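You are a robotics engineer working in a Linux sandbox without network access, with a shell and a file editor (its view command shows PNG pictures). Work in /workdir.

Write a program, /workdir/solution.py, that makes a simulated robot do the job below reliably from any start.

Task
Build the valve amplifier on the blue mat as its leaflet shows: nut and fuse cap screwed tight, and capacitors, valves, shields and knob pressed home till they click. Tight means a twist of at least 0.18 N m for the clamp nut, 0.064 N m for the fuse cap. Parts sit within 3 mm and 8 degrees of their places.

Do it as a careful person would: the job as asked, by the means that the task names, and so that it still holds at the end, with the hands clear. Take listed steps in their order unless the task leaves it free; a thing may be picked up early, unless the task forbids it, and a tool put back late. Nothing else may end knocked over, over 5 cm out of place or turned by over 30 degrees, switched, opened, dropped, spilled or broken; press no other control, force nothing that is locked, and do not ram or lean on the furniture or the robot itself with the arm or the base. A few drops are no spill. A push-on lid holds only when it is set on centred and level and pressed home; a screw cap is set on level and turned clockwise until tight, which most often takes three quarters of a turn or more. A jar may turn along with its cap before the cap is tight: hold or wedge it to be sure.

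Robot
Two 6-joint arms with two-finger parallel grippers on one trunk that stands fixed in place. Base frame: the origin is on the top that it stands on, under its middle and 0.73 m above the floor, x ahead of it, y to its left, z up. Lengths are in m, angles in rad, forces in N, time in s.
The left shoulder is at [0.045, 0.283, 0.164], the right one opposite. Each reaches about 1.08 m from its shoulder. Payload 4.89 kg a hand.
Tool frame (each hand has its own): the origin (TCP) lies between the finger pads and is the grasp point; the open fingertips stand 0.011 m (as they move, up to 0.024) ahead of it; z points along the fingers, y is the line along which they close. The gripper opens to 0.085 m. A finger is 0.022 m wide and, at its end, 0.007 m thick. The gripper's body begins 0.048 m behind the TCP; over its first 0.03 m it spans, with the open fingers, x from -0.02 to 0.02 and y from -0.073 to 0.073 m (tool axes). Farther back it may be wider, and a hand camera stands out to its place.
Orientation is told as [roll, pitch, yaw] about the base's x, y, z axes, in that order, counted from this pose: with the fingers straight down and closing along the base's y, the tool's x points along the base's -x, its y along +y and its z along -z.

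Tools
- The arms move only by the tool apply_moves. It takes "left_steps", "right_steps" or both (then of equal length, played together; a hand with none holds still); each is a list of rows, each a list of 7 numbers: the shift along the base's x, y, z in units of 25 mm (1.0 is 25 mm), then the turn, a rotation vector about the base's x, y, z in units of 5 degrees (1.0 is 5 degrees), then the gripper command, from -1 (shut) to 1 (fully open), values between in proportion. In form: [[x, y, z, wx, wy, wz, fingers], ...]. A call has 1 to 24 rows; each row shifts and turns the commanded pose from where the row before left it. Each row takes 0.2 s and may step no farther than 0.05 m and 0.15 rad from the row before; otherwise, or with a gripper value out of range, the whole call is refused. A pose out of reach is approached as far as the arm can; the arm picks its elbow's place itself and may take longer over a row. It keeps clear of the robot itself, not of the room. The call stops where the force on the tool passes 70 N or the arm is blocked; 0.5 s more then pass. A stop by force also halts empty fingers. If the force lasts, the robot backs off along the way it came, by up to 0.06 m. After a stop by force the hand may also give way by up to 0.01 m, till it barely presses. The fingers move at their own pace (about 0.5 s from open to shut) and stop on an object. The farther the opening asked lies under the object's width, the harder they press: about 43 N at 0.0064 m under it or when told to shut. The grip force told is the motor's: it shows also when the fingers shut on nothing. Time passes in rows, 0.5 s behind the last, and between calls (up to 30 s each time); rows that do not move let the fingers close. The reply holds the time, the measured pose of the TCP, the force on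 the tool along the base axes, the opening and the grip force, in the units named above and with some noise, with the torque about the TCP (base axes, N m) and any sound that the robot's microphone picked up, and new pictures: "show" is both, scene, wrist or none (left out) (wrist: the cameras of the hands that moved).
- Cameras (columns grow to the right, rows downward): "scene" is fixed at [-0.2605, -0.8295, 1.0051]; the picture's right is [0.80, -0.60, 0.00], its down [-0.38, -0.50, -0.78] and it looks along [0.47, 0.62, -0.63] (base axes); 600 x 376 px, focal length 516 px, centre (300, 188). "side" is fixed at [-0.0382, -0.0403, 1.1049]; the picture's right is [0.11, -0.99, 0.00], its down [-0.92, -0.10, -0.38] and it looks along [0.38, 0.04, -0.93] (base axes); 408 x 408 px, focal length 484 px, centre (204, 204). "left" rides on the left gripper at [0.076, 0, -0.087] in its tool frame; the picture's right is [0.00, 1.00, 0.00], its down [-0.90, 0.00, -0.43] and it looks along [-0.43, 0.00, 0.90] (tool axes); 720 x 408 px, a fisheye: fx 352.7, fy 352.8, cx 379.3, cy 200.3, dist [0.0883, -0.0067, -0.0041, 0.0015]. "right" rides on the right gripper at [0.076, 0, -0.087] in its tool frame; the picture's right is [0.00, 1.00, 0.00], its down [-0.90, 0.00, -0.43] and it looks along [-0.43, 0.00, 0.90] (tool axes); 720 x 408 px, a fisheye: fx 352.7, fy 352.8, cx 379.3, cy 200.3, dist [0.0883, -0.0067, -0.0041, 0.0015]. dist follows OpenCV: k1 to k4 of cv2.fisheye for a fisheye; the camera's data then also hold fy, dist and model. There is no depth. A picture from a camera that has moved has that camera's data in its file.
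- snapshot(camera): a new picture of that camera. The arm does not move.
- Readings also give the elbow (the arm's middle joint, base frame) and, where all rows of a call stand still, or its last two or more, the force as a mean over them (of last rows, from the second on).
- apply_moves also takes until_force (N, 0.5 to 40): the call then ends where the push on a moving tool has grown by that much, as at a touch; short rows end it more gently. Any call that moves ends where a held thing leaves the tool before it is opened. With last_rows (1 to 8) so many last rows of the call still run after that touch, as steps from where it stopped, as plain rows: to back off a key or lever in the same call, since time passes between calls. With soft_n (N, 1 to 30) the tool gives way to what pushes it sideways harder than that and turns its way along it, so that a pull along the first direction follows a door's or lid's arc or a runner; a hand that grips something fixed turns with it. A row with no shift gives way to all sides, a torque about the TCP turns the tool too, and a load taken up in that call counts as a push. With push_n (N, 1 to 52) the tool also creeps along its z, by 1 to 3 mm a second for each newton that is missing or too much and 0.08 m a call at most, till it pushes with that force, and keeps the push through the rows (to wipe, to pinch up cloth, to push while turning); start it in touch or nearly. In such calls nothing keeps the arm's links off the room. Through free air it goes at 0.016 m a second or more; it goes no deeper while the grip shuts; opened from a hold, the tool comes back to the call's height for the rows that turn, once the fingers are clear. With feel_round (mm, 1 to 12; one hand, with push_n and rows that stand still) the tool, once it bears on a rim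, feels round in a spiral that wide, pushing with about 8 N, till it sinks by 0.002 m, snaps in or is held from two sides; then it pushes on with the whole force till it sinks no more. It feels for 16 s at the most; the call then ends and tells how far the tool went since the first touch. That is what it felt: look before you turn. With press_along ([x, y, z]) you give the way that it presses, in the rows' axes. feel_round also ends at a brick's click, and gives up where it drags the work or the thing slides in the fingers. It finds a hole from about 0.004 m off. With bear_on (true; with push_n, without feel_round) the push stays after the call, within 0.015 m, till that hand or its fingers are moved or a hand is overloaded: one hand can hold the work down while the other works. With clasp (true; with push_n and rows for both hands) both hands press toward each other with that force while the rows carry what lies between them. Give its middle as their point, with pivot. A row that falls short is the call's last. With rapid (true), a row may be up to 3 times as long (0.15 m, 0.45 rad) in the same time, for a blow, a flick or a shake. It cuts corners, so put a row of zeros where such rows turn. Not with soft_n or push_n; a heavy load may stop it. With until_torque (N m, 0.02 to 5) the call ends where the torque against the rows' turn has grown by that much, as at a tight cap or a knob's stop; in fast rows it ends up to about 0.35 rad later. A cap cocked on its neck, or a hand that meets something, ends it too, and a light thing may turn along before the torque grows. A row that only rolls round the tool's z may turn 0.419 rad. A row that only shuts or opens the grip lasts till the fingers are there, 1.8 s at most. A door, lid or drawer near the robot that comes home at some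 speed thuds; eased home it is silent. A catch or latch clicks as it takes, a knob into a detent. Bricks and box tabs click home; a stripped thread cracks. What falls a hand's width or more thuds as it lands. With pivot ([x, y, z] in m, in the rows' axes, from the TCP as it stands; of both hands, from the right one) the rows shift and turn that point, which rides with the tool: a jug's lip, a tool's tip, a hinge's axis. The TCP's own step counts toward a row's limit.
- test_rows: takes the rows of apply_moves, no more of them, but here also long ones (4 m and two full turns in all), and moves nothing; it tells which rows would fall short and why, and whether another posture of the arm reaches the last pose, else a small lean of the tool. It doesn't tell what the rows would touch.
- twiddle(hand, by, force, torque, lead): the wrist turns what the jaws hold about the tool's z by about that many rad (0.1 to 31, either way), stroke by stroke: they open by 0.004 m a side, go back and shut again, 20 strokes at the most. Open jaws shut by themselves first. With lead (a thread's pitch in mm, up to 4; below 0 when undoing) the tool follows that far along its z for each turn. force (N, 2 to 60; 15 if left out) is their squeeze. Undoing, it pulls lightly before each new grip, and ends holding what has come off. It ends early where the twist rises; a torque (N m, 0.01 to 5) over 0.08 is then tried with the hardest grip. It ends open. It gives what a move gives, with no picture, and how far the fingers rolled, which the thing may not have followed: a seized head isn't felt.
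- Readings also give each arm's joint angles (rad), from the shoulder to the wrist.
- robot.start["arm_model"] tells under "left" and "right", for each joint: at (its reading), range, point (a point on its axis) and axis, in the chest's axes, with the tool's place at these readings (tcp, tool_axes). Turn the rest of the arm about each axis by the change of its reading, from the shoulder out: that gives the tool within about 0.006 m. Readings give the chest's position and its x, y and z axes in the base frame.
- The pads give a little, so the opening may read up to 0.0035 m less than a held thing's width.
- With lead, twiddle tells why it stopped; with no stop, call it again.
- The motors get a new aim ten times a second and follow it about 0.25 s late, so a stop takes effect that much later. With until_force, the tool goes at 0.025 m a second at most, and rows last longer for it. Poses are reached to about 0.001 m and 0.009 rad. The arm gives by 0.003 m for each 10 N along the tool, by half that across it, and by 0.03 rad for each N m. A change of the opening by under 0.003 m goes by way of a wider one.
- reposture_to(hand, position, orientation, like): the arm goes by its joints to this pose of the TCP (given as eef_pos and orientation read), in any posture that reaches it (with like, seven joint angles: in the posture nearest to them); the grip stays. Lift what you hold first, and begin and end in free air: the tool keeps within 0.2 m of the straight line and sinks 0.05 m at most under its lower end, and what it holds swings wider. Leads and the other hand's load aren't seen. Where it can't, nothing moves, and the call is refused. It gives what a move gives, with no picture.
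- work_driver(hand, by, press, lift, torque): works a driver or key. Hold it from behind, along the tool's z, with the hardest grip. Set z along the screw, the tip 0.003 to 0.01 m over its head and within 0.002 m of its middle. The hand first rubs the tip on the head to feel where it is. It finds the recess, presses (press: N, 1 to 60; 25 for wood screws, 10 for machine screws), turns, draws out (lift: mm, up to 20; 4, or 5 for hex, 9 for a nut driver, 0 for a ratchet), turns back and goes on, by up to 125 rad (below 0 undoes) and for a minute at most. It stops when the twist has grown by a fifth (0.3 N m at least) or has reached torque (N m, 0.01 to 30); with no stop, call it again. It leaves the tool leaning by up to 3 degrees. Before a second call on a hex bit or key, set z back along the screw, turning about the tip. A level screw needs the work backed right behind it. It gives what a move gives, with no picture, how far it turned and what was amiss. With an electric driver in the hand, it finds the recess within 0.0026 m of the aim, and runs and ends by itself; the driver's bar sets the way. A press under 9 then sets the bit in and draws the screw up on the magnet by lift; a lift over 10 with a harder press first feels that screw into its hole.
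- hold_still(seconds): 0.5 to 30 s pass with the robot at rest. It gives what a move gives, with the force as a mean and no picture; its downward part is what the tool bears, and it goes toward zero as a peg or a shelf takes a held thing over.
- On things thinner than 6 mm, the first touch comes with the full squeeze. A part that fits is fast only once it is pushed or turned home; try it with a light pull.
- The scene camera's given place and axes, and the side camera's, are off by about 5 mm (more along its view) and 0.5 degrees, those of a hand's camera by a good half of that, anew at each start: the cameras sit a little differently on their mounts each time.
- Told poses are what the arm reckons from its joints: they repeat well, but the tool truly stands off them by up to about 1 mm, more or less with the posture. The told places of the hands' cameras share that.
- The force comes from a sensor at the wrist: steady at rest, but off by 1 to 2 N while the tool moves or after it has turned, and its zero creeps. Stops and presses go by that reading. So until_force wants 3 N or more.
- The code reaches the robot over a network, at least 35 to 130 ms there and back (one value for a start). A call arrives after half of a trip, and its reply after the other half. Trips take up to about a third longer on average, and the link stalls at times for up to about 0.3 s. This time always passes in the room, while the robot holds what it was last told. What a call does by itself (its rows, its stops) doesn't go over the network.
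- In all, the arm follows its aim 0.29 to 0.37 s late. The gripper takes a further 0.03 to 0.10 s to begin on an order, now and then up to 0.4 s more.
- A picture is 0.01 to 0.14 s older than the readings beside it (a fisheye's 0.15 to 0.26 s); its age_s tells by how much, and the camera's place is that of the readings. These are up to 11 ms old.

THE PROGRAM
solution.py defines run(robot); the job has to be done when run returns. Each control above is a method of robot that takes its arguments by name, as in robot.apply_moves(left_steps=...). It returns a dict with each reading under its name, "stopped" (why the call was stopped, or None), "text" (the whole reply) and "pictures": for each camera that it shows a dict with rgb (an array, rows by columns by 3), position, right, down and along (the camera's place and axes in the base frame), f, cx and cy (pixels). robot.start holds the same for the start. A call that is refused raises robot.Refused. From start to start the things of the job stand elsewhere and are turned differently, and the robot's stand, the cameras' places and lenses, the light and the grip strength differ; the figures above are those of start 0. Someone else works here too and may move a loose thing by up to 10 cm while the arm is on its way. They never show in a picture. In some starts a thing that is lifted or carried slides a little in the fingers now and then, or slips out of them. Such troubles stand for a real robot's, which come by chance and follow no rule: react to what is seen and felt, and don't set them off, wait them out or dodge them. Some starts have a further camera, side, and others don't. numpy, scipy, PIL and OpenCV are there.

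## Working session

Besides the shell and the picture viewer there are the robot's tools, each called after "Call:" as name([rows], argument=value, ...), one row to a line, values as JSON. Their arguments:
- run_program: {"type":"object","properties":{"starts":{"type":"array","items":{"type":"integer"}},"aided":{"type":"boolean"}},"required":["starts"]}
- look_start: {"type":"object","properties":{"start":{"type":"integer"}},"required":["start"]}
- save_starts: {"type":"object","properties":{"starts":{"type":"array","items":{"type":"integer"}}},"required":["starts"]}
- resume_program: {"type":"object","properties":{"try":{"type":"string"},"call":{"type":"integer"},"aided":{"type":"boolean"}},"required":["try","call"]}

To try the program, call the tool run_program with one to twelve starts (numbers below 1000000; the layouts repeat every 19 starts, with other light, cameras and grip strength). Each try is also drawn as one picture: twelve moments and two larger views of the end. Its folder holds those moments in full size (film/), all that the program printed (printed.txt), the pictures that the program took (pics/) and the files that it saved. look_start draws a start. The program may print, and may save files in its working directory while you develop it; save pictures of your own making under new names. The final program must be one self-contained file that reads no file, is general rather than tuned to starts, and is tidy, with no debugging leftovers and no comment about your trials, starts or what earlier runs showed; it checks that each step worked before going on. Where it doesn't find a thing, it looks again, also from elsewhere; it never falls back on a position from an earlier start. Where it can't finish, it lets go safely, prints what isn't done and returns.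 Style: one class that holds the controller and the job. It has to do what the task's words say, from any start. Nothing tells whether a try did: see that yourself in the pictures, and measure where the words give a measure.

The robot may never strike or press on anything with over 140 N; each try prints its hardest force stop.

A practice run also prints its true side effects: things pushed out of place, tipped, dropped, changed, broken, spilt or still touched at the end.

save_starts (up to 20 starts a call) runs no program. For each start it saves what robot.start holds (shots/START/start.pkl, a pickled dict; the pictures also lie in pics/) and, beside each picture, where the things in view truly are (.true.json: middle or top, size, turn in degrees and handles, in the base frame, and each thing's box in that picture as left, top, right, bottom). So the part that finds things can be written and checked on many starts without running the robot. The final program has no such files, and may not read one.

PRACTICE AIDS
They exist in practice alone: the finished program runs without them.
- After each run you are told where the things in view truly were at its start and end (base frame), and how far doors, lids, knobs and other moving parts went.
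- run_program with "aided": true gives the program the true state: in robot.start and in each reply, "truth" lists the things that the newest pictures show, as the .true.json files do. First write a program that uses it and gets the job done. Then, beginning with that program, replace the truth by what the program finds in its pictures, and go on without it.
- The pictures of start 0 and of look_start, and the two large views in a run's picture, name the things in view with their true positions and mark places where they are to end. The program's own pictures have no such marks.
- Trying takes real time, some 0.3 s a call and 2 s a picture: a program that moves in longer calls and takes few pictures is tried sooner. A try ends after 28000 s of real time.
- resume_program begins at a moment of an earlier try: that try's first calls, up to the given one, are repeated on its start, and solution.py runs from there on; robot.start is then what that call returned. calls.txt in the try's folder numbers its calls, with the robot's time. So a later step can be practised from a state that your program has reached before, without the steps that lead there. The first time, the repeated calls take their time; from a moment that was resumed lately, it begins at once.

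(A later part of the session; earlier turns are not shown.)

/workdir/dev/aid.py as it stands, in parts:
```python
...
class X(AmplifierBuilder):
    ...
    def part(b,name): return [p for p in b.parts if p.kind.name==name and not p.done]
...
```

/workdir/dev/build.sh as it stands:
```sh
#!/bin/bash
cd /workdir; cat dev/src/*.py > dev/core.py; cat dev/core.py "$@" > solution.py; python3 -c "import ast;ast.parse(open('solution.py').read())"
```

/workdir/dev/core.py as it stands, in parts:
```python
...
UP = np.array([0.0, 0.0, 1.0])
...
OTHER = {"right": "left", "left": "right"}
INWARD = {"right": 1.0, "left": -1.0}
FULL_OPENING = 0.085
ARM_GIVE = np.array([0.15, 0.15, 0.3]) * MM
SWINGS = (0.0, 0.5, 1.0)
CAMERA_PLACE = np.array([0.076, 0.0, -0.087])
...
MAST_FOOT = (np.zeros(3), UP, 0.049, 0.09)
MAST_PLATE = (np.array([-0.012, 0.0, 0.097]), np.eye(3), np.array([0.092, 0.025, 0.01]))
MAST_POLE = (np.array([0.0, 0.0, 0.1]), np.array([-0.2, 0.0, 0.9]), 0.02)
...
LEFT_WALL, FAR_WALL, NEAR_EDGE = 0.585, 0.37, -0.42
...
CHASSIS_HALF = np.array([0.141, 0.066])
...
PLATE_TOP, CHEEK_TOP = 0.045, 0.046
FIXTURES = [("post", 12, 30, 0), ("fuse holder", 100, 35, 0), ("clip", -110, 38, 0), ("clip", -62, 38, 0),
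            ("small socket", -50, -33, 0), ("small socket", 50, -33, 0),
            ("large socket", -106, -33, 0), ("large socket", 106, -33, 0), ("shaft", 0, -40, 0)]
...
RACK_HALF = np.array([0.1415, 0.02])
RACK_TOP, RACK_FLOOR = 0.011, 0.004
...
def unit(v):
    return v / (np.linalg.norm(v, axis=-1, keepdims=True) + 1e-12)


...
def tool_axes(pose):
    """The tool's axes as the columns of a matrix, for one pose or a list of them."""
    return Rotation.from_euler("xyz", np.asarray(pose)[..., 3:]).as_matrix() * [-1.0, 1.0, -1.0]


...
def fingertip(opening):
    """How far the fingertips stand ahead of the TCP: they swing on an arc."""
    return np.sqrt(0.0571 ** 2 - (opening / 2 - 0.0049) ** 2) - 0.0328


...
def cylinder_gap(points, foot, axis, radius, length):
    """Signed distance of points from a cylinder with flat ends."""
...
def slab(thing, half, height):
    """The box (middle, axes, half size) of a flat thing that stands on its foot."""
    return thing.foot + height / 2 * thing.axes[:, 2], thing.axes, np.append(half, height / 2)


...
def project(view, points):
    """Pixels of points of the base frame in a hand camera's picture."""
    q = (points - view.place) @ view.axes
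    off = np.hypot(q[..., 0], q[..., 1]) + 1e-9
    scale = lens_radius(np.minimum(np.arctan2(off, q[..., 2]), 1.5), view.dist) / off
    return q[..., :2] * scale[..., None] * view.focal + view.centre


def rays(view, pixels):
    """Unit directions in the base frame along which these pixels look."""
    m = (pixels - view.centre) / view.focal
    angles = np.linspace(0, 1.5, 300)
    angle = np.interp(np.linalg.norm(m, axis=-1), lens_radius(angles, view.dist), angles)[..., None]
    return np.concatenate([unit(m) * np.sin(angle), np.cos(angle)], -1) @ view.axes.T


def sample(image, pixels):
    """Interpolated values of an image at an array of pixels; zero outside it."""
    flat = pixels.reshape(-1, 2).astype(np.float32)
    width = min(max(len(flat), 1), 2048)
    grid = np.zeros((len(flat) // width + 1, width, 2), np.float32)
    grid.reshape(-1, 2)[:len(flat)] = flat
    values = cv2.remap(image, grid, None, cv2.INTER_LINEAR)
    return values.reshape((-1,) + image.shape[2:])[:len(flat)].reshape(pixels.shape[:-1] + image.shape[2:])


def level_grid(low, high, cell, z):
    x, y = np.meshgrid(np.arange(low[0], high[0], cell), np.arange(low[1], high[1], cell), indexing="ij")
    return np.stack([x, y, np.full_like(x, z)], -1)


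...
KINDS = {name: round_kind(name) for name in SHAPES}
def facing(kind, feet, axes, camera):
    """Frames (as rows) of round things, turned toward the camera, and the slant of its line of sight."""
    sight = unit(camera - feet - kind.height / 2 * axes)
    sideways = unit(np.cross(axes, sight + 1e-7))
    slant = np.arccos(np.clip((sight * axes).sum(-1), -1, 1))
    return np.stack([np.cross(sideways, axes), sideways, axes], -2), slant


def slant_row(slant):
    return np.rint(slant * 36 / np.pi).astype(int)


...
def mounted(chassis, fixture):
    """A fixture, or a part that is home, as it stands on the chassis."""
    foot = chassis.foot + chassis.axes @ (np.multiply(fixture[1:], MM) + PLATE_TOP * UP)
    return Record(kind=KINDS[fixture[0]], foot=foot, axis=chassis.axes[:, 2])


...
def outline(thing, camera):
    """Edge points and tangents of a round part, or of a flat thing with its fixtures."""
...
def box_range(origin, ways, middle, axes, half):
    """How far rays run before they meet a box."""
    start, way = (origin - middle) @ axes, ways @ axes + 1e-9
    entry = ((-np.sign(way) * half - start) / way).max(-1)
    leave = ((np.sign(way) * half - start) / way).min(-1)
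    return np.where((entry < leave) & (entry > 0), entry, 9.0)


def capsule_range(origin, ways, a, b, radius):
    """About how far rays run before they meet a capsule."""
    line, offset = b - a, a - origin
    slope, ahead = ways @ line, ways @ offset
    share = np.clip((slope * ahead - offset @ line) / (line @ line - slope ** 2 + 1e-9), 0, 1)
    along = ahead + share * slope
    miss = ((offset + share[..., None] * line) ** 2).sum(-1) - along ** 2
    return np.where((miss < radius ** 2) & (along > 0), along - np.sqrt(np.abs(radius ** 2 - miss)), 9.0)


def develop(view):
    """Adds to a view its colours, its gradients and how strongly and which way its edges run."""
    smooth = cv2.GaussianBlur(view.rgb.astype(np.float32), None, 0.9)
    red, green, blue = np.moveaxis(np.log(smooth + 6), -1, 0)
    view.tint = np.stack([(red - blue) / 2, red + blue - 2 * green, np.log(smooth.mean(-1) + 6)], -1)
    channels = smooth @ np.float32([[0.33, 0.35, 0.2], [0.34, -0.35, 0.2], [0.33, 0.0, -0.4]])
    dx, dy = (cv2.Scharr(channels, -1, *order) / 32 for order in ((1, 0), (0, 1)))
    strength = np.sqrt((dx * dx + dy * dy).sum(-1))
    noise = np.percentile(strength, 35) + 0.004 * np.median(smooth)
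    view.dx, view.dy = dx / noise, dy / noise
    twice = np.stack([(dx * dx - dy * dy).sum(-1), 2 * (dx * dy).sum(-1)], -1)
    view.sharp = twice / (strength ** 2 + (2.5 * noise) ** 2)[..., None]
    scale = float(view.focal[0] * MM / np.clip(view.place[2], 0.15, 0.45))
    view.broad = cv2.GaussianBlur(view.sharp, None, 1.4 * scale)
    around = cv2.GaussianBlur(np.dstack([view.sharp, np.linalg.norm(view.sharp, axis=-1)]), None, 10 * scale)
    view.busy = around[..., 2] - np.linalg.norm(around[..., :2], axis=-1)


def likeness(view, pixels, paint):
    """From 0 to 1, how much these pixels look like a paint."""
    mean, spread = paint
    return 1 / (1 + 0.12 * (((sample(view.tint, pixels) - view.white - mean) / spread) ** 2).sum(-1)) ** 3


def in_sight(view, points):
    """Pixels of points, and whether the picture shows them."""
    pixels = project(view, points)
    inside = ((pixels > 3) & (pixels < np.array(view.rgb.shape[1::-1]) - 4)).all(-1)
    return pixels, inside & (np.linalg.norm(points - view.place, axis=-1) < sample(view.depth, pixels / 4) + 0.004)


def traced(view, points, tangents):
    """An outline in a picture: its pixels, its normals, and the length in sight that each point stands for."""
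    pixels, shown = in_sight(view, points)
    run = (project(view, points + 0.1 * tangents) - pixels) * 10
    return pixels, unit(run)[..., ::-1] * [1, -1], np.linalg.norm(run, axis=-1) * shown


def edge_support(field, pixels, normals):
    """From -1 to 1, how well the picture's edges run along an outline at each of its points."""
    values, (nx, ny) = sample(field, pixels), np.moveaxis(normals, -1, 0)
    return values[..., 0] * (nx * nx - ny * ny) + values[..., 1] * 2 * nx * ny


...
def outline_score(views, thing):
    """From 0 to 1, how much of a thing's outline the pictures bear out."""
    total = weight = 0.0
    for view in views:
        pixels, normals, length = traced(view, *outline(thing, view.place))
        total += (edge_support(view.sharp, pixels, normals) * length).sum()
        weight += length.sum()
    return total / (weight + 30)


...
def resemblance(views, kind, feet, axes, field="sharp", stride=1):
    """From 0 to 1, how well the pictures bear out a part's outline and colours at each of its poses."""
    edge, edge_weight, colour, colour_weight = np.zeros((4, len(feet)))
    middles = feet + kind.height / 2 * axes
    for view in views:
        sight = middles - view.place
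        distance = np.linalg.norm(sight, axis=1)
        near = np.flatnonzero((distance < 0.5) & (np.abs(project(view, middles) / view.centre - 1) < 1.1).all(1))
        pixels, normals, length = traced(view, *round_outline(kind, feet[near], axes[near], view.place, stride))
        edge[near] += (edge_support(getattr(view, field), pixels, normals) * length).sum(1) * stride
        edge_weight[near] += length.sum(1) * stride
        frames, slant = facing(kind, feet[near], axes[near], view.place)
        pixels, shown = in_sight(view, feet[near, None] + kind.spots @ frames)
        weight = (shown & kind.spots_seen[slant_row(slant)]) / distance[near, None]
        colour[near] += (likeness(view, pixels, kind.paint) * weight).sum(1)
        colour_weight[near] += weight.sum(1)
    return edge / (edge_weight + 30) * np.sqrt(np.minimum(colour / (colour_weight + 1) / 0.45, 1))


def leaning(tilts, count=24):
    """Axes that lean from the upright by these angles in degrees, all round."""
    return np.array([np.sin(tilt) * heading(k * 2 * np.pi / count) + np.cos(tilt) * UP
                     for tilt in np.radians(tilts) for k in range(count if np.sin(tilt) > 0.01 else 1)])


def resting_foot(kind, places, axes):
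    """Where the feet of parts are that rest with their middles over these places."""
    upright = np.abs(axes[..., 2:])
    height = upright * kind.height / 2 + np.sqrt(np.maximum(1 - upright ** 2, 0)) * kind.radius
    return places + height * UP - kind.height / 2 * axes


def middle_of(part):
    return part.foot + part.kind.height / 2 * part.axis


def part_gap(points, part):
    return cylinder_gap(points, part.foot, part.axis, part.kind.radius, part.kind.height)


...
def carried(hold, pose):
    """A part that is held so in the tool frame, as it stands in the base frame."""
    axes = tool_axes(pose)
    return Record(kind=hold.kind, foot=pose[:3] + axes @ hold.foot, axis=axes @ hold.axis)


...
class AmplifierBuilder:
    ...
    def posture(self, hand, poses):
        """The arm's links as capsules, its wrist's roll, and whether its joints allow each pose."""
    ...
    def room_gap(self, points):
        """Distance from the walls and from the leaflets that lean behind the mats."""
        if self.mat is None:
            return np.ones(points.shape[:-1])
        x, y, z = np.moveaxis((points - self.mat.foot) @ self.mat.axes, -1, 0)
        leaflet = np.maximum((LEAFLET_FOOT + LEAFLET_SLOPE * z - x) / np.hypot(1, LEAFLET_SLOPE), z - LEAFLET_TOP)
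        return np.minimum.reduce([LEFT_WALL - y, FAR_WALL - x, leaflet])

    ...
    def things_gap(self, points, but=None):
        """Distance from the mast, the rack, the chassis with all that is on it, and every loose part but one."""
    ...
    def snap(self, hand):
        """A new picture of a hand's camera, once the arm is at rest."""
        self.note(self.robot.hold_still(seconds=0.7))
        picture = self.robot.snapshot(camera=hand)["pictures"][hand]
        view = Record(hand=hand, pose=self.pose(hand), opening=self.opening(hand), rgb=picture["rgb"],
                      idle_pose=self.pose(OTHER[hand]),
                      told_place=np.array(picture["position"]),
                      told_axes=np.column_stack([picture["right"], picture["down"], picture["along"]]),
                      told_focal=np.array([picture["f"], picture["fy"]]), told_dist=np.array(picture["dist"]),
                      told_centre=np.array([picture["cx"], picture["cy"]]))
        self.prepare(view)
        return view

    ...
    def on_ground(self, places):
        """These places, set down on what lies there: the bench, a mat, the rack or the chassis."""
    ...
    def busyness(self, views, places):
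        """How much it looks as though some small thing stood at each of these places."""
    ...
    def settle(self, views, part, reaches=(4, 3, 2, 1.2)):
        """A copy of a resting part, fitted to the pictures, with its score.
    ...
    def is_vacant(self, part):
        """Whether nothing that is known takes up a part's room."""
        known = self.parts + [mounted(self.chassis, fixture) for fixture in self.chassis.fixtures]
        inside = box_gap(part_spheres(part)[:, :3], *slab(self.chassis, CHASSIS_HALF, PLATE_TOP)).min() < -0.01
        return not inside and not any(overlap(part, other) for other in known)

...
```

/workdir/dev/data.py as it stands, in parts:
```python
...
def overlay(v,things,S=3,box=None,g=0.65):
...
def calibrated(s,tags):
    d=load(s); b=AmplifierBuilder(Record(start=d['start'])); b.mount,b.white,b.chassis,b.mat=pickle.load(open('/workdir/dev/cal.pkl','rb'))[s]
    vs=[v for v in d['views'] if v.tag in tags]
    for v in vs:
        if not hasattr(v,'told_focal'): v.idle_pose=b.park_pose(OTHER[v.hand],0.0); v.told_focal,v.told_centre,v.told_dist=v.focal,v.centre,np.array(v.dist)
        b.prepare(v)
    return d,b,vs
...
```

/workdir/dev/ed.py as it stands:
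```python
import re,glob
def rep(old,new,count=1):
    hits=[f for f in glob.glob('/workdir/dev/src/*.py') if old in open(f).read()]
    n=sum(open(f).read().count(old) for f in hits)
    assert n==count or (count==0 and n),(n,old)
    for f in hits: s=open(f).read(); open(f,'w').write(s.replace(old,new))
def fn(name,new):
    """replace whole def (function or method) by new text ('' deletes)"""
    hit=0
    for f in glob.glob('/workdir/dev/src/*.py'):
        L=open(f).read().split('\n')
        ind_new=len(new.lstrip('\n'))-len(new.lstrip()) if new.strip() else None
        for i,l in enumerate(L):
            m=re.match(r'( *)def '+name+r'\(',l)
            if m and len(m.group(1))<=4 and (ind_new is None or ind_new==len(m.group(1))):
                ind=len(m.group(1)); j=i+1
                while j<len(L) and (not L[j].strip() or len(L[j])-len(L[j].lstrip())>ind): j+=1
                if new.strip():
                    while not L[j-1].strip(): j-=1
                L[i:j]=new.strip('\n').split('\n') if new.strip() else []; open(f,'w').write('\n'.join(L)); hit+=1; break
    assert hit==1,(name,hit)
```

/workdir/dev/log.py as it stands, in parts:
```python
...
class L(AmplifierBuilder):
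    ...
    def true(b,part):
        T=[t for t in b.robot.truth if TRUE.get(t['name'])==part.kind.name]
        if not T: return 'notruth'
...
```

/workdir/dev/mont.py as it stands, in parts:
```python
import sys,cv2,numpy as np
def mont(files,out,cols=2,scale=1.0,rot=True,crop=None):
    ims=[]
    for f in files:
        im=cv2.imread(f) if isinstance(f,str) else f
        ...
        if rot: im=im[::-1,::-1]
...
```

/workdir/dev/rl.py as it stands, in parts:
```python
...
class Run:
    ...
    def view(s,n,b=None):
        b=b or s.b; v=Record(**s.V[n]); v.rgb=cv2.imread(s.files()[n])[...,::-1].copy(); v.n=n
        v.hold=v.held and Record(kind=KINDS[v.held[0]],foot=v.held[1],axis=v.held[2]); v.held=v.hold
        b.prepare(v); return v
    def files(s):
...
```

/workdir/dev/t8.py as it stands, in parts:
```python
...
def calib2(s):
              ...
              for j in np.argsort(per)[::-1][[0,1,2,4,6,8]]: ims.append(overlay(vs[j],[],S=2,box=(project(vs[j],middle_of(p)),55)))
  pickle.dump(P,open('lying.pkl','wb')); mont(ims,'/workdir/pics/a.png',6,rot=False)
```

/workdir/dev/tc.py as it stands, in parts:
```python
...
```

```bash
cd /workdir/dev && OMP_NUM_THREADS=1 python3 tc.py 75 349 357 shield "small valve"; OMP_NUM_THREADS=1 python3 tc.py 57 393 401; grep -h "push_n=14" -A1 ../runs/020_start*/log.txt ../runs/019*/log.txt | grep "w27\|w26" | cut -c1-140 | head -50
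```

```text
349 apply r  [257.5  93.6 173.9] [ 0.1  0.1 59.1] F [-2.7  0.3  1.6] w26.7   [[257.0, 93.0, 150.0, 0], [258.0, 95.0, 73.0, 0]] 
350 hold_ r {'seconds': 0.7} [257.4  93.7 174.1] [ 0.1  0.1 59. ] F [-2.6 -0.3  1.9] w26.7   [[257.0, 93.0, 151.0, 0], [258.0, 95.0, 73.0, 0]] 
351 snapshot
352 apply r  [257.6  93.9 156.6] [ 0.1  0.1 59. ] F [-2.6  0.2  2. ] w26.7   [[257.0, 93.0, 133.0, 0], [258.0, 95.0, 73.0, 0]] 
353 apply r {'until_force': 3} [257.6  94.  108.5] [ 0.1  0.1 59. ] F [0.3 0.1 0.2] w26.7   [[257.0, 94.0, 85.0, 0], [258.0, 95.0, 73.0, 0]] 
354 apply r {'until_force': 3} [257.5  94.  102.6] [ 0.1  0.1 59. ] F [ 0.2  0.1 -0.3] w26.7   [[257.0, 94.0, 79.0, 0], [258.0, 95.0, 73.0, 0]] 
355 apply r {'push_n': 14, 'feel_round': 3} [258.4  95.6  92.7] [-1.1  0.7 58.6] F [0.6 0.2 1.7] w26.7 stopped in row 2 (right hand): it sank and bears again, or i pop, snap [[258.0, 95.0, 73.0, 0], [258.0, 95.0, 69.0, 0]] 
356 apply r  [258.1  95.5  92.5] [-1.3  0.7 58.6] F [ 0.1 -0.2 -0.3] w37.5   [[258.0, 95.0, 73.0, 0], [258.0, 95.0, 69.0, 0]] 
357 apply r  [258.3  95.8 173.9] [-1.3  0.6 58.6] F [-0.1 -0.3 -0.5] w37.5   [[258.0, 95.0, 73.0, 0], [258.0, 95.0, 69.0, 0]] 
393 apply l {'until_force': 3} [256.3  96.2 101.2] [ -0.1   0.  -42.1] F [ 0.1  0.5 -0.5] w27.1   [] 
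394 apply l {'push_n': 14, 'feel_round': 3} [257.2  95.9  92.4] [  0.1   0.4 -42. ] F [0.  0.3 1.8] w27.1 stopped in row 2 (left hand): it sank and bears again, or is snap [] 
395 apply l  [257.2  95.9  92.3] [  0.1   0.3 -42. ] F [0.2 0.2 0.1] w37.9   [] 
396 apply l  [256.3  96.1 174. ] [  0.1   0.3 -42. ] F [ 0.6  0.  -0.6] w37.9   [] 
397 apply l  [440.1 293.1 644. ] [  0.2  -0.3 -90.1] F [ 1.9 -0.6 -1.4] w37.9   [] 
398 apply r  [101.1 -94.6 112.8] [  0.6 -14.5 176.3] F [ 6.8 10.1  4.4] w85.2   [] 
399 hold_ r {'seconds': 0.7} [101.4 -94.5 112.9] [  0.5 -14.5 176.2] F [7.1 9.8 4.2] w85.2   [] 
400 snapshot
401 apply r  [ 69.8 -93.4 147.3] [ 0.1  0.  84.6] F [4.3 6.8 3.4] w41.5   [] 
394 1178     push_n=14 feel_round=3 -> SANK  togo 0.0 off [0.1 0.8] F [0.  0.3 1.8] w27.1 HEARD snap
416 1227     push_n=14 feel_round=3 -> SANK  togo 0.1 off [-0.4  0.2] F [1.3 0.2 0.7] w27.1 HEARD snap
476 1350     push_n=14 feel_round=3 -> SANK  togo -0.1 off [-0.5 -0.1] F [ 0.7 -0.5  0.3] w27.6 HEARD snap
471 1366     push_n=14 feel_round=3 -> SANK  togo -0.5 off [-0.5 -0.4] F [ 0.  -0.3  1.4] w26.9 HEARD snap
492 1410     push_n=14 feel_round=3 -> SANK  togo 5.3 off [-0.7 -0.4] F [0.5 0.  1.2] w26.9 HEARD snap
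516 1466     push_n=14 feel_round=3 -> SANK  togo 4.4 off [-0.7  1.1] F [-0.1  0.3  0.9] w27.7 HEARD snap
556 1546     push_n=14 feel_round=3 -> SANK  togo -0.1 off [-0.   0.2] F [0.4 0.  0.8] w27.7 HEARD snap
365 1048     push_n=14 feel_round=3 -> SANK  togo -1.6 off [-0.1  0.4] F [0.6 1.7 1. ] w27.4 HEARD snap
407 1135     push_n=14 feel_round=3 -> SANK  togo -0.6 off [-0.4 -0.1] F [0.8 1.  1.5] w27.7 HEARD snap
404 1194     push_n=14 feel_round=3 -> SANK  togo -1.0 off [-1.8  1.1] F [0.2 0.2 1. ] w26.9 HEARD snap
448 1291     push_n=14 feel_round=3 -> SANK  togo -2.0 off [-1.   2.1] F [0.3 0.2 0.8] w27.6 HEARD snap
508 1407     push_n=14 feel_round=3 -> SANK  togo -1.0 off [-1.4  1.7] F [ 0.2 -0.4  1. ] w27.6 HEARD snap
335 1004     push_n=14 feel_round=3 -> SANK  togo 0.3 off [-0.7 -0. ] F [-0.2 -0.4  1.7] w26.9 HEARD snap
356 1049     push_n=14 feel_round=3 -> SANK  togo -0.9 off [-0.1 -0.3] F [ 0.4 -0.4  1.4] w27.3 HEARD snap
417 1172     push_n=14 feel_round=3 -> SANK  togo 0.2 off [-0.3  0.4] F [-0.1  0.   1. ] w27.6 HEARD snap
355 1048     push_n=14 feel_round=3 -> SANK  togo 0.2 off [ 0.3 -0.2] F [0.6 0.2 1.7] w26.7 HEARD pop, snap
397 1135     push_n=14 feel_round=3 -> SANK  togo 0.3 off [-0.4  0.1] F [-0.1  0.   1.5] w27.3 HEARD snap
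457 1258     push_n=14 feel_round=3 -> SANK  togo 0.0 off [-0.6  0.6] F [-0.5 -0.3  0.9] w27.3 HEARD snap
359 956     push_n=14 feel_round=3 -> SANK  togo 0.3 off [-0.4  0.1] F [ 0.4 -0.5  1.1] w26.7 HEARD snap
380 997     push_n=14 feel_round=3 -> SANK  togo 0.0 off [-0. -0.] F [0.2 0.1 0.9] w27.5 HEARD snap
443 1116     push_n=14 feel_round=3 -> SANK  togo -0.1 off [-0.6  0.7] F [0.5 0.2 1.1] w27.5 HEARD snap
387 989     push_n=14 feel_round=3 -> SANK  togo -0.4 off [-0.2  0.4] F [-0.1  0.4  1.5] w27.2 HEARD snap
408 1030     push_n=14 feel_round=3 -> SANK  togo -1.1 off [-0.   0.1] F [-0.5  0.   1.4] w27.2 HEARD snap
391 1000     push_n=14 feel_round=3 -> SANK  togo 0.3 off [-0.2 -0.3] F [ 0.2  1.  -0.4] w27.0 
392 1004     until_force=19 -> FORCE  togo 0.0 off [0.3 0.1] F [-0.1  0.2  0.8] w27.0 
400 1020     push_n=14 feel_round=3 -> SANK  togo 0.4 off [0.5 0.7] F [1.  0.7 0.7] w27.0 HEARD snap
421 1057     push_n=14 feel_round=3 -> SANK  togo 0.1 off [-0.3  0.1] F [-0.1  0.   0. ] w27.0 HEARD snap
441 1090     push_n=14 feel_round=3 -> SANK  togo 3.1 off [-0.9 -0.3] F [-0.2  0.6  0.9] w27.7 HEARD snap
```

```bash
cd /workdir && cat > /tmp/e.py <<'EOF'
import sys; sys.path.insert(0,'/workdir/dev')
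from ed import *
fn('capsule_range','''
def cylinder_range(origin, ways, foot, axis, radius, length):
    """How far rays run before they meet a cylinder."""
    start = origin - foot
    height, climb = start @ axis, ways @ axis + 1e-9
    spread, nearing = 1 + 1e-6 - climb ** 2, climb * height - ways @ start
    root = np.sqrt(np.maximum(nearing ** 2 - spread * (start @ start - height ** 2 - radius ** 2), 0))
    entry = np.maximum((nearing - root) / spread, (length * (climb < 0) - height) / climb)
    leave = np.minimum((nearing + root) / spread, (length * (climb > 0) - height) / climb)
    return np.where((entry < leave) & (entry > 0), entry, 9.0)
''')
fn('shade','''
    def shade(self, views, parts=()):
        """Works out how far each view's camera sees before the robot, the chassis or one of these parts is in the way."""
        for view in views:
            rows, columns = view.rgb.shape[:2]
            ways = rays(view, np.stack(np.meshgrid(np.arange(0, columns + 1, 4), np.arange(0, rows + 1, 4)), -1))
            place, axes, half, tip = view.pose[:3], tool_axes(view.pose), view.opening / 2, fingertip(view.opening)
            boxes = [MAST_PLATE]
            for side in (-1, 1):
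                boxes += [(place + axes @ [0, side * (half + 0.006), tip - 0.02], axes, [0.011, 0.006, 0.02]),
                          (place + axes @ [0, side * (half + 0.018), tip - 0.07], axes, [0.02, 0.02, 0.035])]
            if self.chassis is not None:
                boxes += [slab(self.chassis, CHASSIS_HALF - 0.002, PLATE_TOP - 0.002),
                          slab(self.rack, RACK_HALF - 0.002, RACK_TOP - 0.002)]
            capsules = [MAST_POLE]
            for hand, pose in ((view.hand, view.pose), (OTHER[view.hand], view.idle_pose)):
                capsules += [(a[0], b[0], radius) for a, b, radius in self.posture(hand, pose[None]).links[:3]]
            cylinders = [(a - radius * unit(b - a), unit(b - a), radius, np.linalg.norm(b - a) + 1.7 * radius)
                         for a, b, radius in capsules]
            cylinders += [MAST_FOOT] + [cylinder_of(part) for part in [*parts, *view.load]]
            ranges = [box_range(view.place, ways, *box) for box in boxes]
            ranges += [cylinder_range(view.place, ways, *cylinder) for cylinder in cylinders]
            view.depth = cv2.erode(np.minimum.reduce(ranges).astype(np.float32), np.ones((2, 2)))
''')
fn('part_gap','''
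def cylinder_of(part):
    return part.foot, part.axis, part.kind.radius, part.kind.height


def part_gap(points, part):
    return cylinder_gap(points, *cylinder_of(part))
''')
rep('''        develop(view)
        self.shade(view)''','''        develop(view)
        self.shade([view])''')
rep('''        for view in views:
            self.shade(view)
''','''        self.shade(views)
''',2)
rep('''                      idle_pose=self.pose(OTHER[hand]),
''','''                      idle_pose=self.pose(OTHER[hand]),
                      load=[carried(hold, self.pose(holder)) for holder, hold in self.held.items() if hold],
''')
# packed fields
rep('''    values = cv2.remap(image, grid, None, cv2.INTER_LINEAR)
''','''    values = cv2.remap(image, grid, None, cv2.INTER_LINEAR) / np.float32(PACKING if image.dtype == np.int16 else 1)
''')
rep('''def sample(image, pixels):''','''def packed(image):
    """An image in whole numbers, to save memory."""
    return np.clip(image * PACKING, -32000, 32000).astype(np.int16)


def sample(image, pixels):''')
rep('''    view.tint = np.stack([(red - blue) / 2, red + blue - 2 * green, np.log(smooth.mean(-1) + 6)], -1)''','''    view.tint = packed(np.stack([(red - blue) / 2, red + blue - 2 * green, np.log(smooth.mean(-1) + 6)], -1))''')
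rep('''dx / noise, dy / noise''','''packed(dx / noise), packed(dy / noise)''')
rep('''    view.sharp = twice / (strength''','''    sharp = twice / (strength''')
rep('''    view.broad = cv2.GaussianBlur(view.sharp, None, 1.4 * scale)
    around = cv2.GaussianBlur(np.dstack([view.sharp, np.linalg.norm(view.sharp, axis=-1)]), None, 10 * scale)
    view.busy = around[..., 2] - np.linalg.norm(around[..., :2], axis=-1)''','''    view.sharp, view.broad = packed(sharp), packed(cv2.GaussianBlur(sharp, None, 1.4 * scale))
    around = cv2.GaussianBlur(np.dstack([sharp, np.linalg.norm(sharp, axis=-1)]), None, 10 * scale)
    view.busy = packed(around[..., 2] - np.linalg.norm(around[..., :2], axis=-1))''')
rep('''FULL_OPENING = 0.085
''','''FULL_OPENING = 0.085
PACKING = 256
''')
rep('''np.sqrt(np.minimum(colour / (colour_weight + 1) / 0.45, 1))''','''np.sqrt(np.minimum((colour + 0.3) / (colour_weight + 1) / 0.45, 1))''')
EOF
python3 /tmp/e.py; dev/build.sh dev/log.py; cd dev; sed -i 's/^        b.prepare(v)$/        v.load=[]; b.prepare(v)/' data.py; sed -i 's/        b.prepare(v); return v/        v.load=[carried(v.hold,v.pose)] if v.hold else []; b.prepare(v); return v/' rl.py; cat > /tmp/m.py <<'EOF'
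import sys; sys.path.insert(0,'/workdir/dev')
from t8 import *
from multiprocessing import Pool
P=pickle.load(open('lying.pkl','rb'))
def job(key):
    s,name=key; k=KINDS[name]; true=Record(kind=k,foot=P[key][0],axis=P[key][1])
    d,b,vs=calib2(s); b.parts=[Record(kind=KINDS[n],foot=f,axis=a) for n,f,a in pickle.load(open(f'scene{s}.pkl','rb'))[5] if a[2]>.9]
    t0=time.process_time(); b.shade(vs,b.parts+[mounted(b.chassis,f) for f in FIXTURES])
    lo=b.mat.foot+[NEAR_EDGE,-LEFT_WALL,0]; pl=b.on_ground(level_grid(lo,b.mat.foot+[.25,LEFT_WALL,0],.003,0)); bu=b.busyness(vs,pl)*(b.things_gap(pl+.008*UP)>.006)*(b.room_gap(pl)>0)
    pk=(bu>.16)&(bu>=cv2.dilate(bu,np.ones((11,11)))); G=[]
    t1=time.process_time()
    for p in pl[pk]:
        near=b.on_ground(level_grid(p-.012,p+.013,.004,0)).reshape(-1,3); near=near[np.abs(near[:,2]-p[2])<.005]
        ax=leaning([0,40,90,180]); feet=resting_foot(k,near[:,None],ax).reshape(-1,3); ax=np.tile(ax,(len(near),1))
        m=resemblance(vs,k,feet,ax,'broad',5); i=np.argsort(-m)[:100]; m=resemblance(vs,k,feet[i],ax[i],'broad'); j=i[m.argmax()]
        G.append(Record(kind=k,foot=feet[j],axis=ax[j],coarse=m.max()))
    t2=time.process_time()
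    G=sorted(G,key=lambda g:-g.coarse); ist=lambda g:np.linalg.norm(middle_of(g)-middle_of(true))<.012
    S=sorted([b.settle(vs,g) for g in G[:20]],key=lambda g:-g.score)
    f=lambda g,x:('*%.2f(%.0f)'%(x,np.degrees(np.arccos(min(1,g.axis@true.axis)))) if ist(g) else '%.2f'%x)
    return f'{s} {name} peaks {pk.sum()} t {t1-t0:.0f} {t2-t1:.0f} {time.process_time()-t2:.0f} true {resemblance(vs,k,true.foot[None],true.axis[None])} dpk {np.linalg.norm((pl[pk]-middle_of(true))[:,:2],axis=1).min()*1e3:.0f}\n  coarse '+' '.join(f(g,g.coarse) for g in G[:14])+'\n  settled '+' '.join(f(g,g.score) for g in S[:10])
for r in Pool(2).imap(job,list(P)): print(r,flush=True)
EOF
OMP_NUM_THREADS=1 python3 /tmp/m.py
```

```text
multiprocessing.pool.RemoteTraceback: 
"""
Traceback (most recent call last):
  File "/tmp/m.py", line 7, in job
    d,b,vs=calib2(s); b.parts=[Record(kind=KINDS[n],foot=f,axis=a) for n,f,a in pickle.load(open(f'scene{s}.pkl','rb'))[5] if a[2]>.9]
           ~~~~~~^^^
  File "/workdir/dev/t8.py", line 3, in calib2
    d,b,vs=calibrated(s,('survey','chassis')); b.chassis.fixtures=FIXTURES; b.rack=pickle.load(open(f'/workdir/dev/scene{s}.pkl','rb'))[2]; return d,b,vs
           ~~~~~~~~~~^^^^^^^^^^^^^^^^^^^^^^^^
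  File "/workdir/dev/data.py", line 48, in calibrated
    v.load=[]; b.prepare(v)
               ~~~~~~~~~^^^
  File "/workdir/dev/core.py", line 898, in prepare
    self.shade([view])
    ~~~~~~~~~~^^^^^^^^
  File "/workdir/dev/core.py", line 921, in shade
    slab(self.rack, RACK_HALF - 0.002, RACK_TOP - 0.002)]
    ~~~~^^^^^^^^^^^^^^^^^^^^^^^^^^^^^^^^^^^^^^^^^^^^^^^^
  File "/workdir/dev/core.py", line 281, in slab
    return thing.foot + height / 2 * thing.axes[:, 2], thing.axes, np.append(half, height / 2)
           ^^^^^^^^^^
AttributeError: 'NoneType' object has no attribute 'foot'
"""

The above exception was the direct cause of the following exception:

Traceback (most recent call last):
  File "/tmp/m.py", line 22, in <module>
    for r in Pool(2).imap(job,list(P)): print(r,flush=True)
             ~~~~~~~~~~~~^^^^^^^^^^^^^
AttributeError: 'NoneType' object has no attribute 'foot'
```

```bash
cd /workdir/dev && sed -i "s|^    vs=\[v for v in d\['views'\] if v.tag in tags\]|    b.rack=pickle.load(open(f'/workdir/dev/scene{s}.pkl','rb'))[2]; vs=[v for v in d['views'] if v.tag in tags]|" data.py; OMP_NUM_THREADS=1 python3 /tmp/m.py 2>&1 | tail -30
```

```text
23 fuse cap peaks 106 t 1 24 2 true [0.57] dpk 16
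  coarse 0.35 0.31 0.31 0.29 0.28 0.27 0.27 0.27 *0.27(51) 0.26 0.25 0.25 0.25 0.24
  settled 0.48 0.41 0.39 0.37 0.37 0.34 *0.34(54) 0.33 0.33 0.33
23 large valve peaks 106 t 1 46 2 true [0.38] dpk 33
  coarse 0.24 0.23 0.23 0.20 0.20 0.18 0.18 0.17 0.17 0.17 0.17 0.16 0.16 0.16
  settled 0.28 0.28 0.27 0.25 0.24 0.23 0.22 0.22 0.21 0.20
26 small valve peaks 93 t 1 29 2 true [0.29] dpk 13
  coarse 0.47 0.40 0.27 0.27 0.26 0.26 0.24 0.23 0.23 0.23 0.23 0.23 0.23 0.23
  settled 0.58 0.56 0.54 0.46 0.33 0.32 0.31 0.30 0.30 0.29
28 small valve peaks 86 t 1 27 2 true [0.45] dpk 13
  coarse *0.30(5) *0.28(5) 0.28 0.25 0.25 0.24 0.24 0.24 0.24 0.23 0.23 0.23 0.22 0.22
  settled 0.49 0.47 *0.45(1) 0.42 *0.40(8) 0.36 0.33 0.31 0.31 0.30
29 small valve peaks 91 t 1 30 2 true [0.39] dpk 8
  coarse 0.39 *0.32(4) 0.30 0.29 0.27 0.25 0.25 0.24 0.24 0.23 0.23 0.22 0.22 0.22
  settled 0.55 0.39 *0.36(4) 0.35 0.35 0.31 0.31 0.30 0.29 0.28
32 small valve peaks 96 t 1 34 3 true [0.24] dpk 16
  coarse 0.37 0.29 0.29 0.27 0.27 0.26 0.26 0.25 0.25 0.24 0.24 0.23 0.21 0.21
  settled 0.49 0.45 0.39 0.39 0.38 0.38 0.37 0.35 0.34 0.34
34 large valve peaks 96 t 1 40 2 true [0.48] dpk 26
  coarse 0.30 0.27 0.24 0.22 0.21 0.20 0.20 0.19 0.19 0.18 0.17 0.17 0.16 0.15
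  settled 0.39 0.34 0.29 0.28 0.27 0.26 0.25 0.25 0.22 0.20
36 small valve peaks 88 t 1 28 2 true [0.52] dpk 12
  coarse *0.32(6) 0.29 0.26 0.26 0.26 0.24 0.22 0.22 0.22 0.22 0.21 0.21 0.20 0.20
  settled *0.52(1) 0.46 0.39 0.37 0.34 0.31 0.30 0.28 0.28 0.26
```

```bash
cd /workdir/dev && cat > /tmp/m.py <<'EOF'
import sys; sys.path.insert(0,'/workdir/dev')
from t8 import *
from multiprocessing import Pool
P=pickle.load(open('lying.pkl','rb'))
def job(key):
    s,name=key; k=KINDS[name]; true=Record(kind=k,foot=P[key][0],axis=P[key][1])
    d,b,vs=calib2(s); b.parts=[Record(kind=KINDS[n],foot=f,axis=a) for n,f,a in pickle.load(open(f'scene{s}.pkl','rb'))[5] if a[2]>.9]
    t0=time.process_time(); b.shade(vs,b.parts+[mounted(b.chassis,f) for f in FIXTURES])
    lo=b.mat.foot+[NEAR_EDGE,-.42,0]; pl=b.on_ground(level_grid(lo,b.mat.foot+[.25,LEFT_WALL,0],.004,0)); bu=b.busyness(vs,pl)*(b.things_gap(pl+.008*UP)>.006)*(b.room_gap(pl)>0)
    near=pl[bu>.19]; ax=leaning([0,40,90,180]); feet=resting_foot(k,near[:,None],ax).reshape(-1,3); ax=np.tile(ax,(len(near),1)); n0=len(ax)
    ok=np.minimum(b.things_gap(feet+ax*k.radius),b.things_gap(feet+ax*(k.height-k.radius)))>.5*k.radius; feet,ax=feet[ok],ax[ok]; n1=len(ax)
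    t1=time.process_time()
    for stride,keep in((7,3000),(1,3000)):
        m=np.concatenate([resemblance(vs,k,feet[i:i+2000],ax[i:i+2000],'broad',stride) for i in range(0,len(ax),2000)]); i=np.argsort(-m)[:keep]; feet,ax,m=feet[i],ax[i],m[i]
    t2=time.process_time(); G=[]
    while len(ax) and len(G)<40:
        G.append(Record(kind=k,foot=feet[0],axis=ax[0],coarse=m[0])); a=(np.linalg.norm(feet-feet[0],axis=1)>.012)|(ax@ax[0]<.8); feet,ax,m=feet[a],ax[a],m[a]
    ist=lambda g:np.linalg.norm(middle_of(g)-middle_of(true))<.012
    S=sorted([b.settle(vs,g) for g in G],key=lambda g:-g.score); S=[g for g in S if b.is_vacant(g)]
    pickle.dump([(g.foot,g.axis) for g in S if np.linalg.norm(middle_of(g)-middle_of(true))>.03],open(f'/tmp/false{s}{name}.pkl','wb'))
    W=lambda g:sum(traced(v,*outline(g,v.place))[2].sum() for v in vs)
    f=lambda g,x:('*%.2f(%.0f)'%(x,np.degrees(np.arccos(min(1,g.axis@true.axis)))) if ist(g) else '%.2f'%x)
    return f'{s} {name} n {n0} {n1} t {t1-t0:.0f} {t2-t1:.0f} {time.process_time()-t2:.0f} true {resemblance(vs,k,true.foot[None],true.axis[None])} W{W(true):.0f} vac {b.is_vacant(true)}\n  coarse '+' '.join(f(g,g.coarse) for g in G[:14])+'\n  settled '+' '.join(f(g,g.score)+'/W%.0f@%s'%(W(g),np.rint(100*(middle_of(g)-b.mat.foot)).astype(int)) for g in S[:7])
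for r in Pool(2).imap(job,list(P)): print(r,flush=True)
EOF
OMP_NUM_THREADS=1 python3 /tmp/m.py 2>&1 | tail -30
```

```text
23 fuse cap n 174600 172586 t 1 13 5 true [0.57] W1460 vac True
  coarse *0.37(4) *0.34(176) *0.29(55) *0.27(122) 0.25 *0.23(94) 0.23 0.23 0.23 *0.23(86) 0.22 0.22 0.22 0.22
  settled *0.57(1)/W1463@[ 2 -9  1] *0.55(179)/W1666@[ 2 -9  1] *0.33(56)/W1331@[ 2 -9  2] *0.31(100)/W1179@[ 1 -9  1] *0.31(125)/W1373@[ 2 -9  2] 0.30/W675@[-12 -33   1] 0.29/W660@[-12 -33   2]
23 large valve n 174600 147424 t 1 23 4 true [0.38] W4221 vac True
  coarse 0.20 *0.19(8) 0.18 0.18 0.17 0.16 0.15 0.14 0.14 0.14 0.14 0.13 0.13 0.13
  settled *0.38(1)/W4211@[ 2 -4  2] 0.24/W182@[-35 -38   1] 0.22/W153@[-34 -38   1] 0.20/W1177@[ -5 -39   4] 0.18/W1081@[ -6 -37   4] 0.18/W1205@[-12 -37   4] 0.18/W1051@[-12 -36   4]
26 small valve n 193050 167791 t 2 19 5 true [0.29] W1422 vac True
  coarse 0.26 0.25 0.24 0.24 0.23 0.22 0.20 0.20 0.20 0.20 0.20 *0.19(2) 0.19 0.19
  settled 0.31/W1014@[ -6 -39   1] 0.30/W782@[-12 -38   3] 0.30/W1092@[ -5 -39   1] *0.29(0)/W1424@[  2 -27   1] 0.29/W1127@[-12 -32   3] 0.28/W1144@[ -5 -39   1] 0.26/W922@[ -5 -39   3]
28 small valve n 173700 149147 t 1 16 4 true [0.45] W1796 vac True
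  coarse *0.28(5) 0.25 0.24 0.23 0.22 0.21 0.21 0.21 0.20 0.19 0.19 0.19 0.18 0.18
  settled *0.40(8)/W1785@[-10 -31   1] 0.30/W766@[-12 -38   3] 0.29/W837@[ -6 -37   3] 0.28/W1018@[ -6 -39   1] *0.26(179)/W1721@[-10 -31   1] 0.25/W851@[-12 -39   3] 0.25/W119@[-35 -37   1]
29 small valve n 188750 160344 t 1 17 4 true [0.39] W2806 vac True
  coarse *0.31(4) 0.25 0.24 0.22 0.22 0.21 0.21 0.20 0.20 0.20 0.19 0.19 0.19 0.19
  settled *0.34(5)/W2774@[ 2 -5  3] 0.32/W837@[-12 -38   3] 0.29/W1208@[ -6 -39   1] 0.29/W1384@[ -5 -39   1] 0.26/W1289@[  1 -39   3] 0.25/W125@[-41   2   3] 0.25/W1424@[-12 -33   3]
32 small valve n 174700 149217 t 1 16 4 true [0.24] W3108 vac True
  coarse 0.29 0.26 0.23 0.22 0.22 0.21 0.20 0.20 0.20 0.20 0.20 0.19 0.19 0.19
  settled 0.34/W827@[-12 -38   3] 0.29/W1468@[-12 -32   3] 0.26/W1225@[ -4 -40   1] 0.26/W1327@[ -6 -39   1] 0.26/W1177@[ -6 -38   3] 0.25/W910@[-12 -39   3] 0.25/W1432@[ -5 -39   1]
34 large valve n 191900 162037 t 1 21 4 true [0.48] W1688 vac True
  coarse *0.32(7) 0.21 0.20 0.19 0.18 0.17 *0.17(38) 0.16 0.16 0.16 0.15 0.15 0.15 0.14
  settled *0.48(1)/W1687@[ 5 32  1] 0.28/W1677@[ 5 33  1] 0.25/W1575@[ 7 30  1] 0.19/W305@[-36  42   1] 0.19/W1510@[ 4 29  4] 0.19/W2081@[ -5 -38   2] *0.19(37)/W1613@[ 6 32  1]
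36 small valve n 171250 148592 t 1 15 4 true [0.52] W1909 vac True
  coarse *0.32(6) *0.28(174) 0.24 0.24 0.22 0.21 0.21 0.20 0.20 0.20 0.19 0.19 0.19 0.18
  settled *0.51(1)/W1915@[ 2 31  1] *0.43(179)/W1792@[ 2 31  1] 0.30/W857@[-12 -39   3] 0.29/W776@[-12 -38   3] 0.28/W1300@[  6 -39   3] 0.28/W1152@[-12 -32   3] 0.27/W1486@[ 3 33  1]
```

```bash
cd /workdir/dev && rm -f ../pics/a.png; cat > /tmp/m.py <<'EOF'
import sys; sys.path.insert(0,'/workdir/dev')
from t8 import *
import collections
P=pickle.load(open('lying.pkl','rb')); k=KINDS['small valve']; ims=[]
A=collections.defaultdict(lambda:np.zeros((6,2))); C=collections.defaultdict(list)
for c,s in enumerate((26,28,29,32,36)):
    d,b,vs=calib2(s); b.parts=[Record(kind=KINDS[n],foot=f,axis=a) for n,f,a in pickle.load(open(f'scene{s}.pkl','rb'))[5] if a[2]>.9]
    true=Record(kind=k,foot=P[s,k.name][0],axis=P[s,k.name][1])
    for col,p in ((5,[p for p in b.parts if p.kind is k][0]),(c,true)):
        b.shade(vs,[q for q in b.parts if q is not p]+[mounted(b.chassis,f) for f in FIXTURES])
        for v in vs:
            px,n,l=traced(v,*outline(p,v.place)); e=edge_support(v.sharp,px,n)
            for i in range(len(px)):
                key=('dome',0,0) if i>=len(k.points) else ('side' if k.tangents[i,2] else 'ring',round(1e3*np.hypot(*k.points[i,:2]),1),0 if k.tangents[i,2] else round(1e3*k.points[i,2],1))
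                A[key][col]+=e[i]*l[i],l[i]
            fr,sl=facing(k,p.foot[None],p.axis[None],v.place); px,sh=in_sight(v,p.foot+k.spots@fr[0]); sh&=k.spots_seen[slant_row(sl)][0]
            for i in np.flatnonzero(sh): C[tuple(k.paint[0][i]),col].append([*(sample(v.tint,px[i][None])[0]-v.white),likeness(v,px,k.paint)[i]])
    per=[resemblance([v],k,true.foot[None],true.axis[None])[0]/np.linalg.norm(v.place-true.foot)**2*np.linalg.norm(np.cross(unit(v.place-true.foot),true.axis))**2 for v in vs]; v=vs[int(np.argmax(per))]
    if s!=28: ims+=[overlay(v,t,S=3,box=(project(v,middle_of(true)),55)) for t in ([],[true])]
for key,a in A.items(): print(key[0],float(key[1]),float(key[2]),a[:,0]/(a[:,1]+1e-6),'len',a[:,1].sum().round())
for key,a in sorted(C.items()): print(np.array(key[0]),key[1],np.median(a,0),np.mean(a,0)[3].round(2),len(a))
mont(ims,'/workdir/pics/a.png',4,rot=False)
EOF
OMP_NUM_THREADS=1 python3 /tmp/m.py 2>&1 | tail -40
```

```text
ring 5.5 15.0 [-0.14 -0.25  0.34  0.01 -0.2   0.54] len 1166.0
ring 5.5 36.0 [-0.1   0.    0.16 -0.09  0.37  0.23] len 1015.0
ring 9.0 14.0 [0.31 0.66 0.57 0.4  0.43 0.5 ] len 2321.0
ring 9.0 15.0 [0.28 0.51 0.47 0.19 0.4  0.47] len 2893.0
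ring 10.3 5.5 [0.38 0.49 0.39 0.23 0.53 0.6 ] len 2979.0
ring 10.3 9.5 [0.36 0.72 0.27 0.22 0.76 0.4 ] len 3259.0
side 10.3 0.0 [0.89 0.88 0.29 0.41 0.84 0.61] len 502.0
side 10.2 0.0 [0.45 0.41 0.45 0.39 0.57 0.41] len 1610.0
side 9.0 0.0 [0.47 0.6  0.44 0.28 0.54 0.36] len 114.0
side 5.5 0.0 [0.16 0.09 0.17 0.27 0.41 0.52] len 2222.0
dome 0.0 0.0 [0.38 0.47 0.45 0.25 0.62 0.52] len 2240.0
[-0.1   0.03 -1.5 ] 0 [-0.03  0.03 -0.47  0.16] 0.19 15
[-0.1   0.03 -1.5 ] 1 [-0.05  0.03 -0.98  0.5 ] 0.48 31
[-0.1   0.03 -1.5 ] 2 [ 0.01 -0.01 -0.51  0.16] 0.22 3
[-0.1   0.03 -1.5 ] 3 [-0.04  0.02 -0.6   0.22] 0.25 24
[-0.1   0.03 -1.5 ] 4 [-0.01  0.09 -1.45  0.49] 0.47 31
[-0.1   0.03 -1.5 ] 5 [-0.01  0.03 -0.89  0.38] 0.38 30
[-0.05  0.03 -0.3 ] 0 [-0.19  0.03 -0.37  0.33] 0.38 8
[-0.05  0.03 -0.3 ] 1 [-0.03  0.02 -0.38  0.88] 0.68 3
[-0.05  0.03 -0.3 ] 2 [-0.04  0.03 -0.38  0.96] 0.94 12
[-0.05  0.03 -0.3 ] 4 [ 0.02  0.01 -0.98  0.5 ] 0.49 6
[-0.05  0.03 -0.3 ] 5 [-0.04  0.02 -0.04  0.85] 0.84 29
[-0.04  0.02 -0.7 ] 0 [-0.05  0.03 -0.25  0.57] 0.58 45
[-0.04  0.02 -0.7 ] 1 [-0.04  0.02 -0.37  0.7 ] 0.65 41
[-0.04  0.02 -0.7 ] 2 [-0.03 -0.   -0.48  0.79] 0.69 59
[-0.04  0.02 -0.7 ] 3 [-0.06  0.04 -0.39  0.66] 0.65 97
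[-0.04  0.02 -0.7 ] 4 [-0.04  0.02 -0.86  0.8 ] 0.8 42
[-0.04  0.02 -0.7 ] 5 [-0.06  0.02 -0.8   0.77] 0.73 228
```

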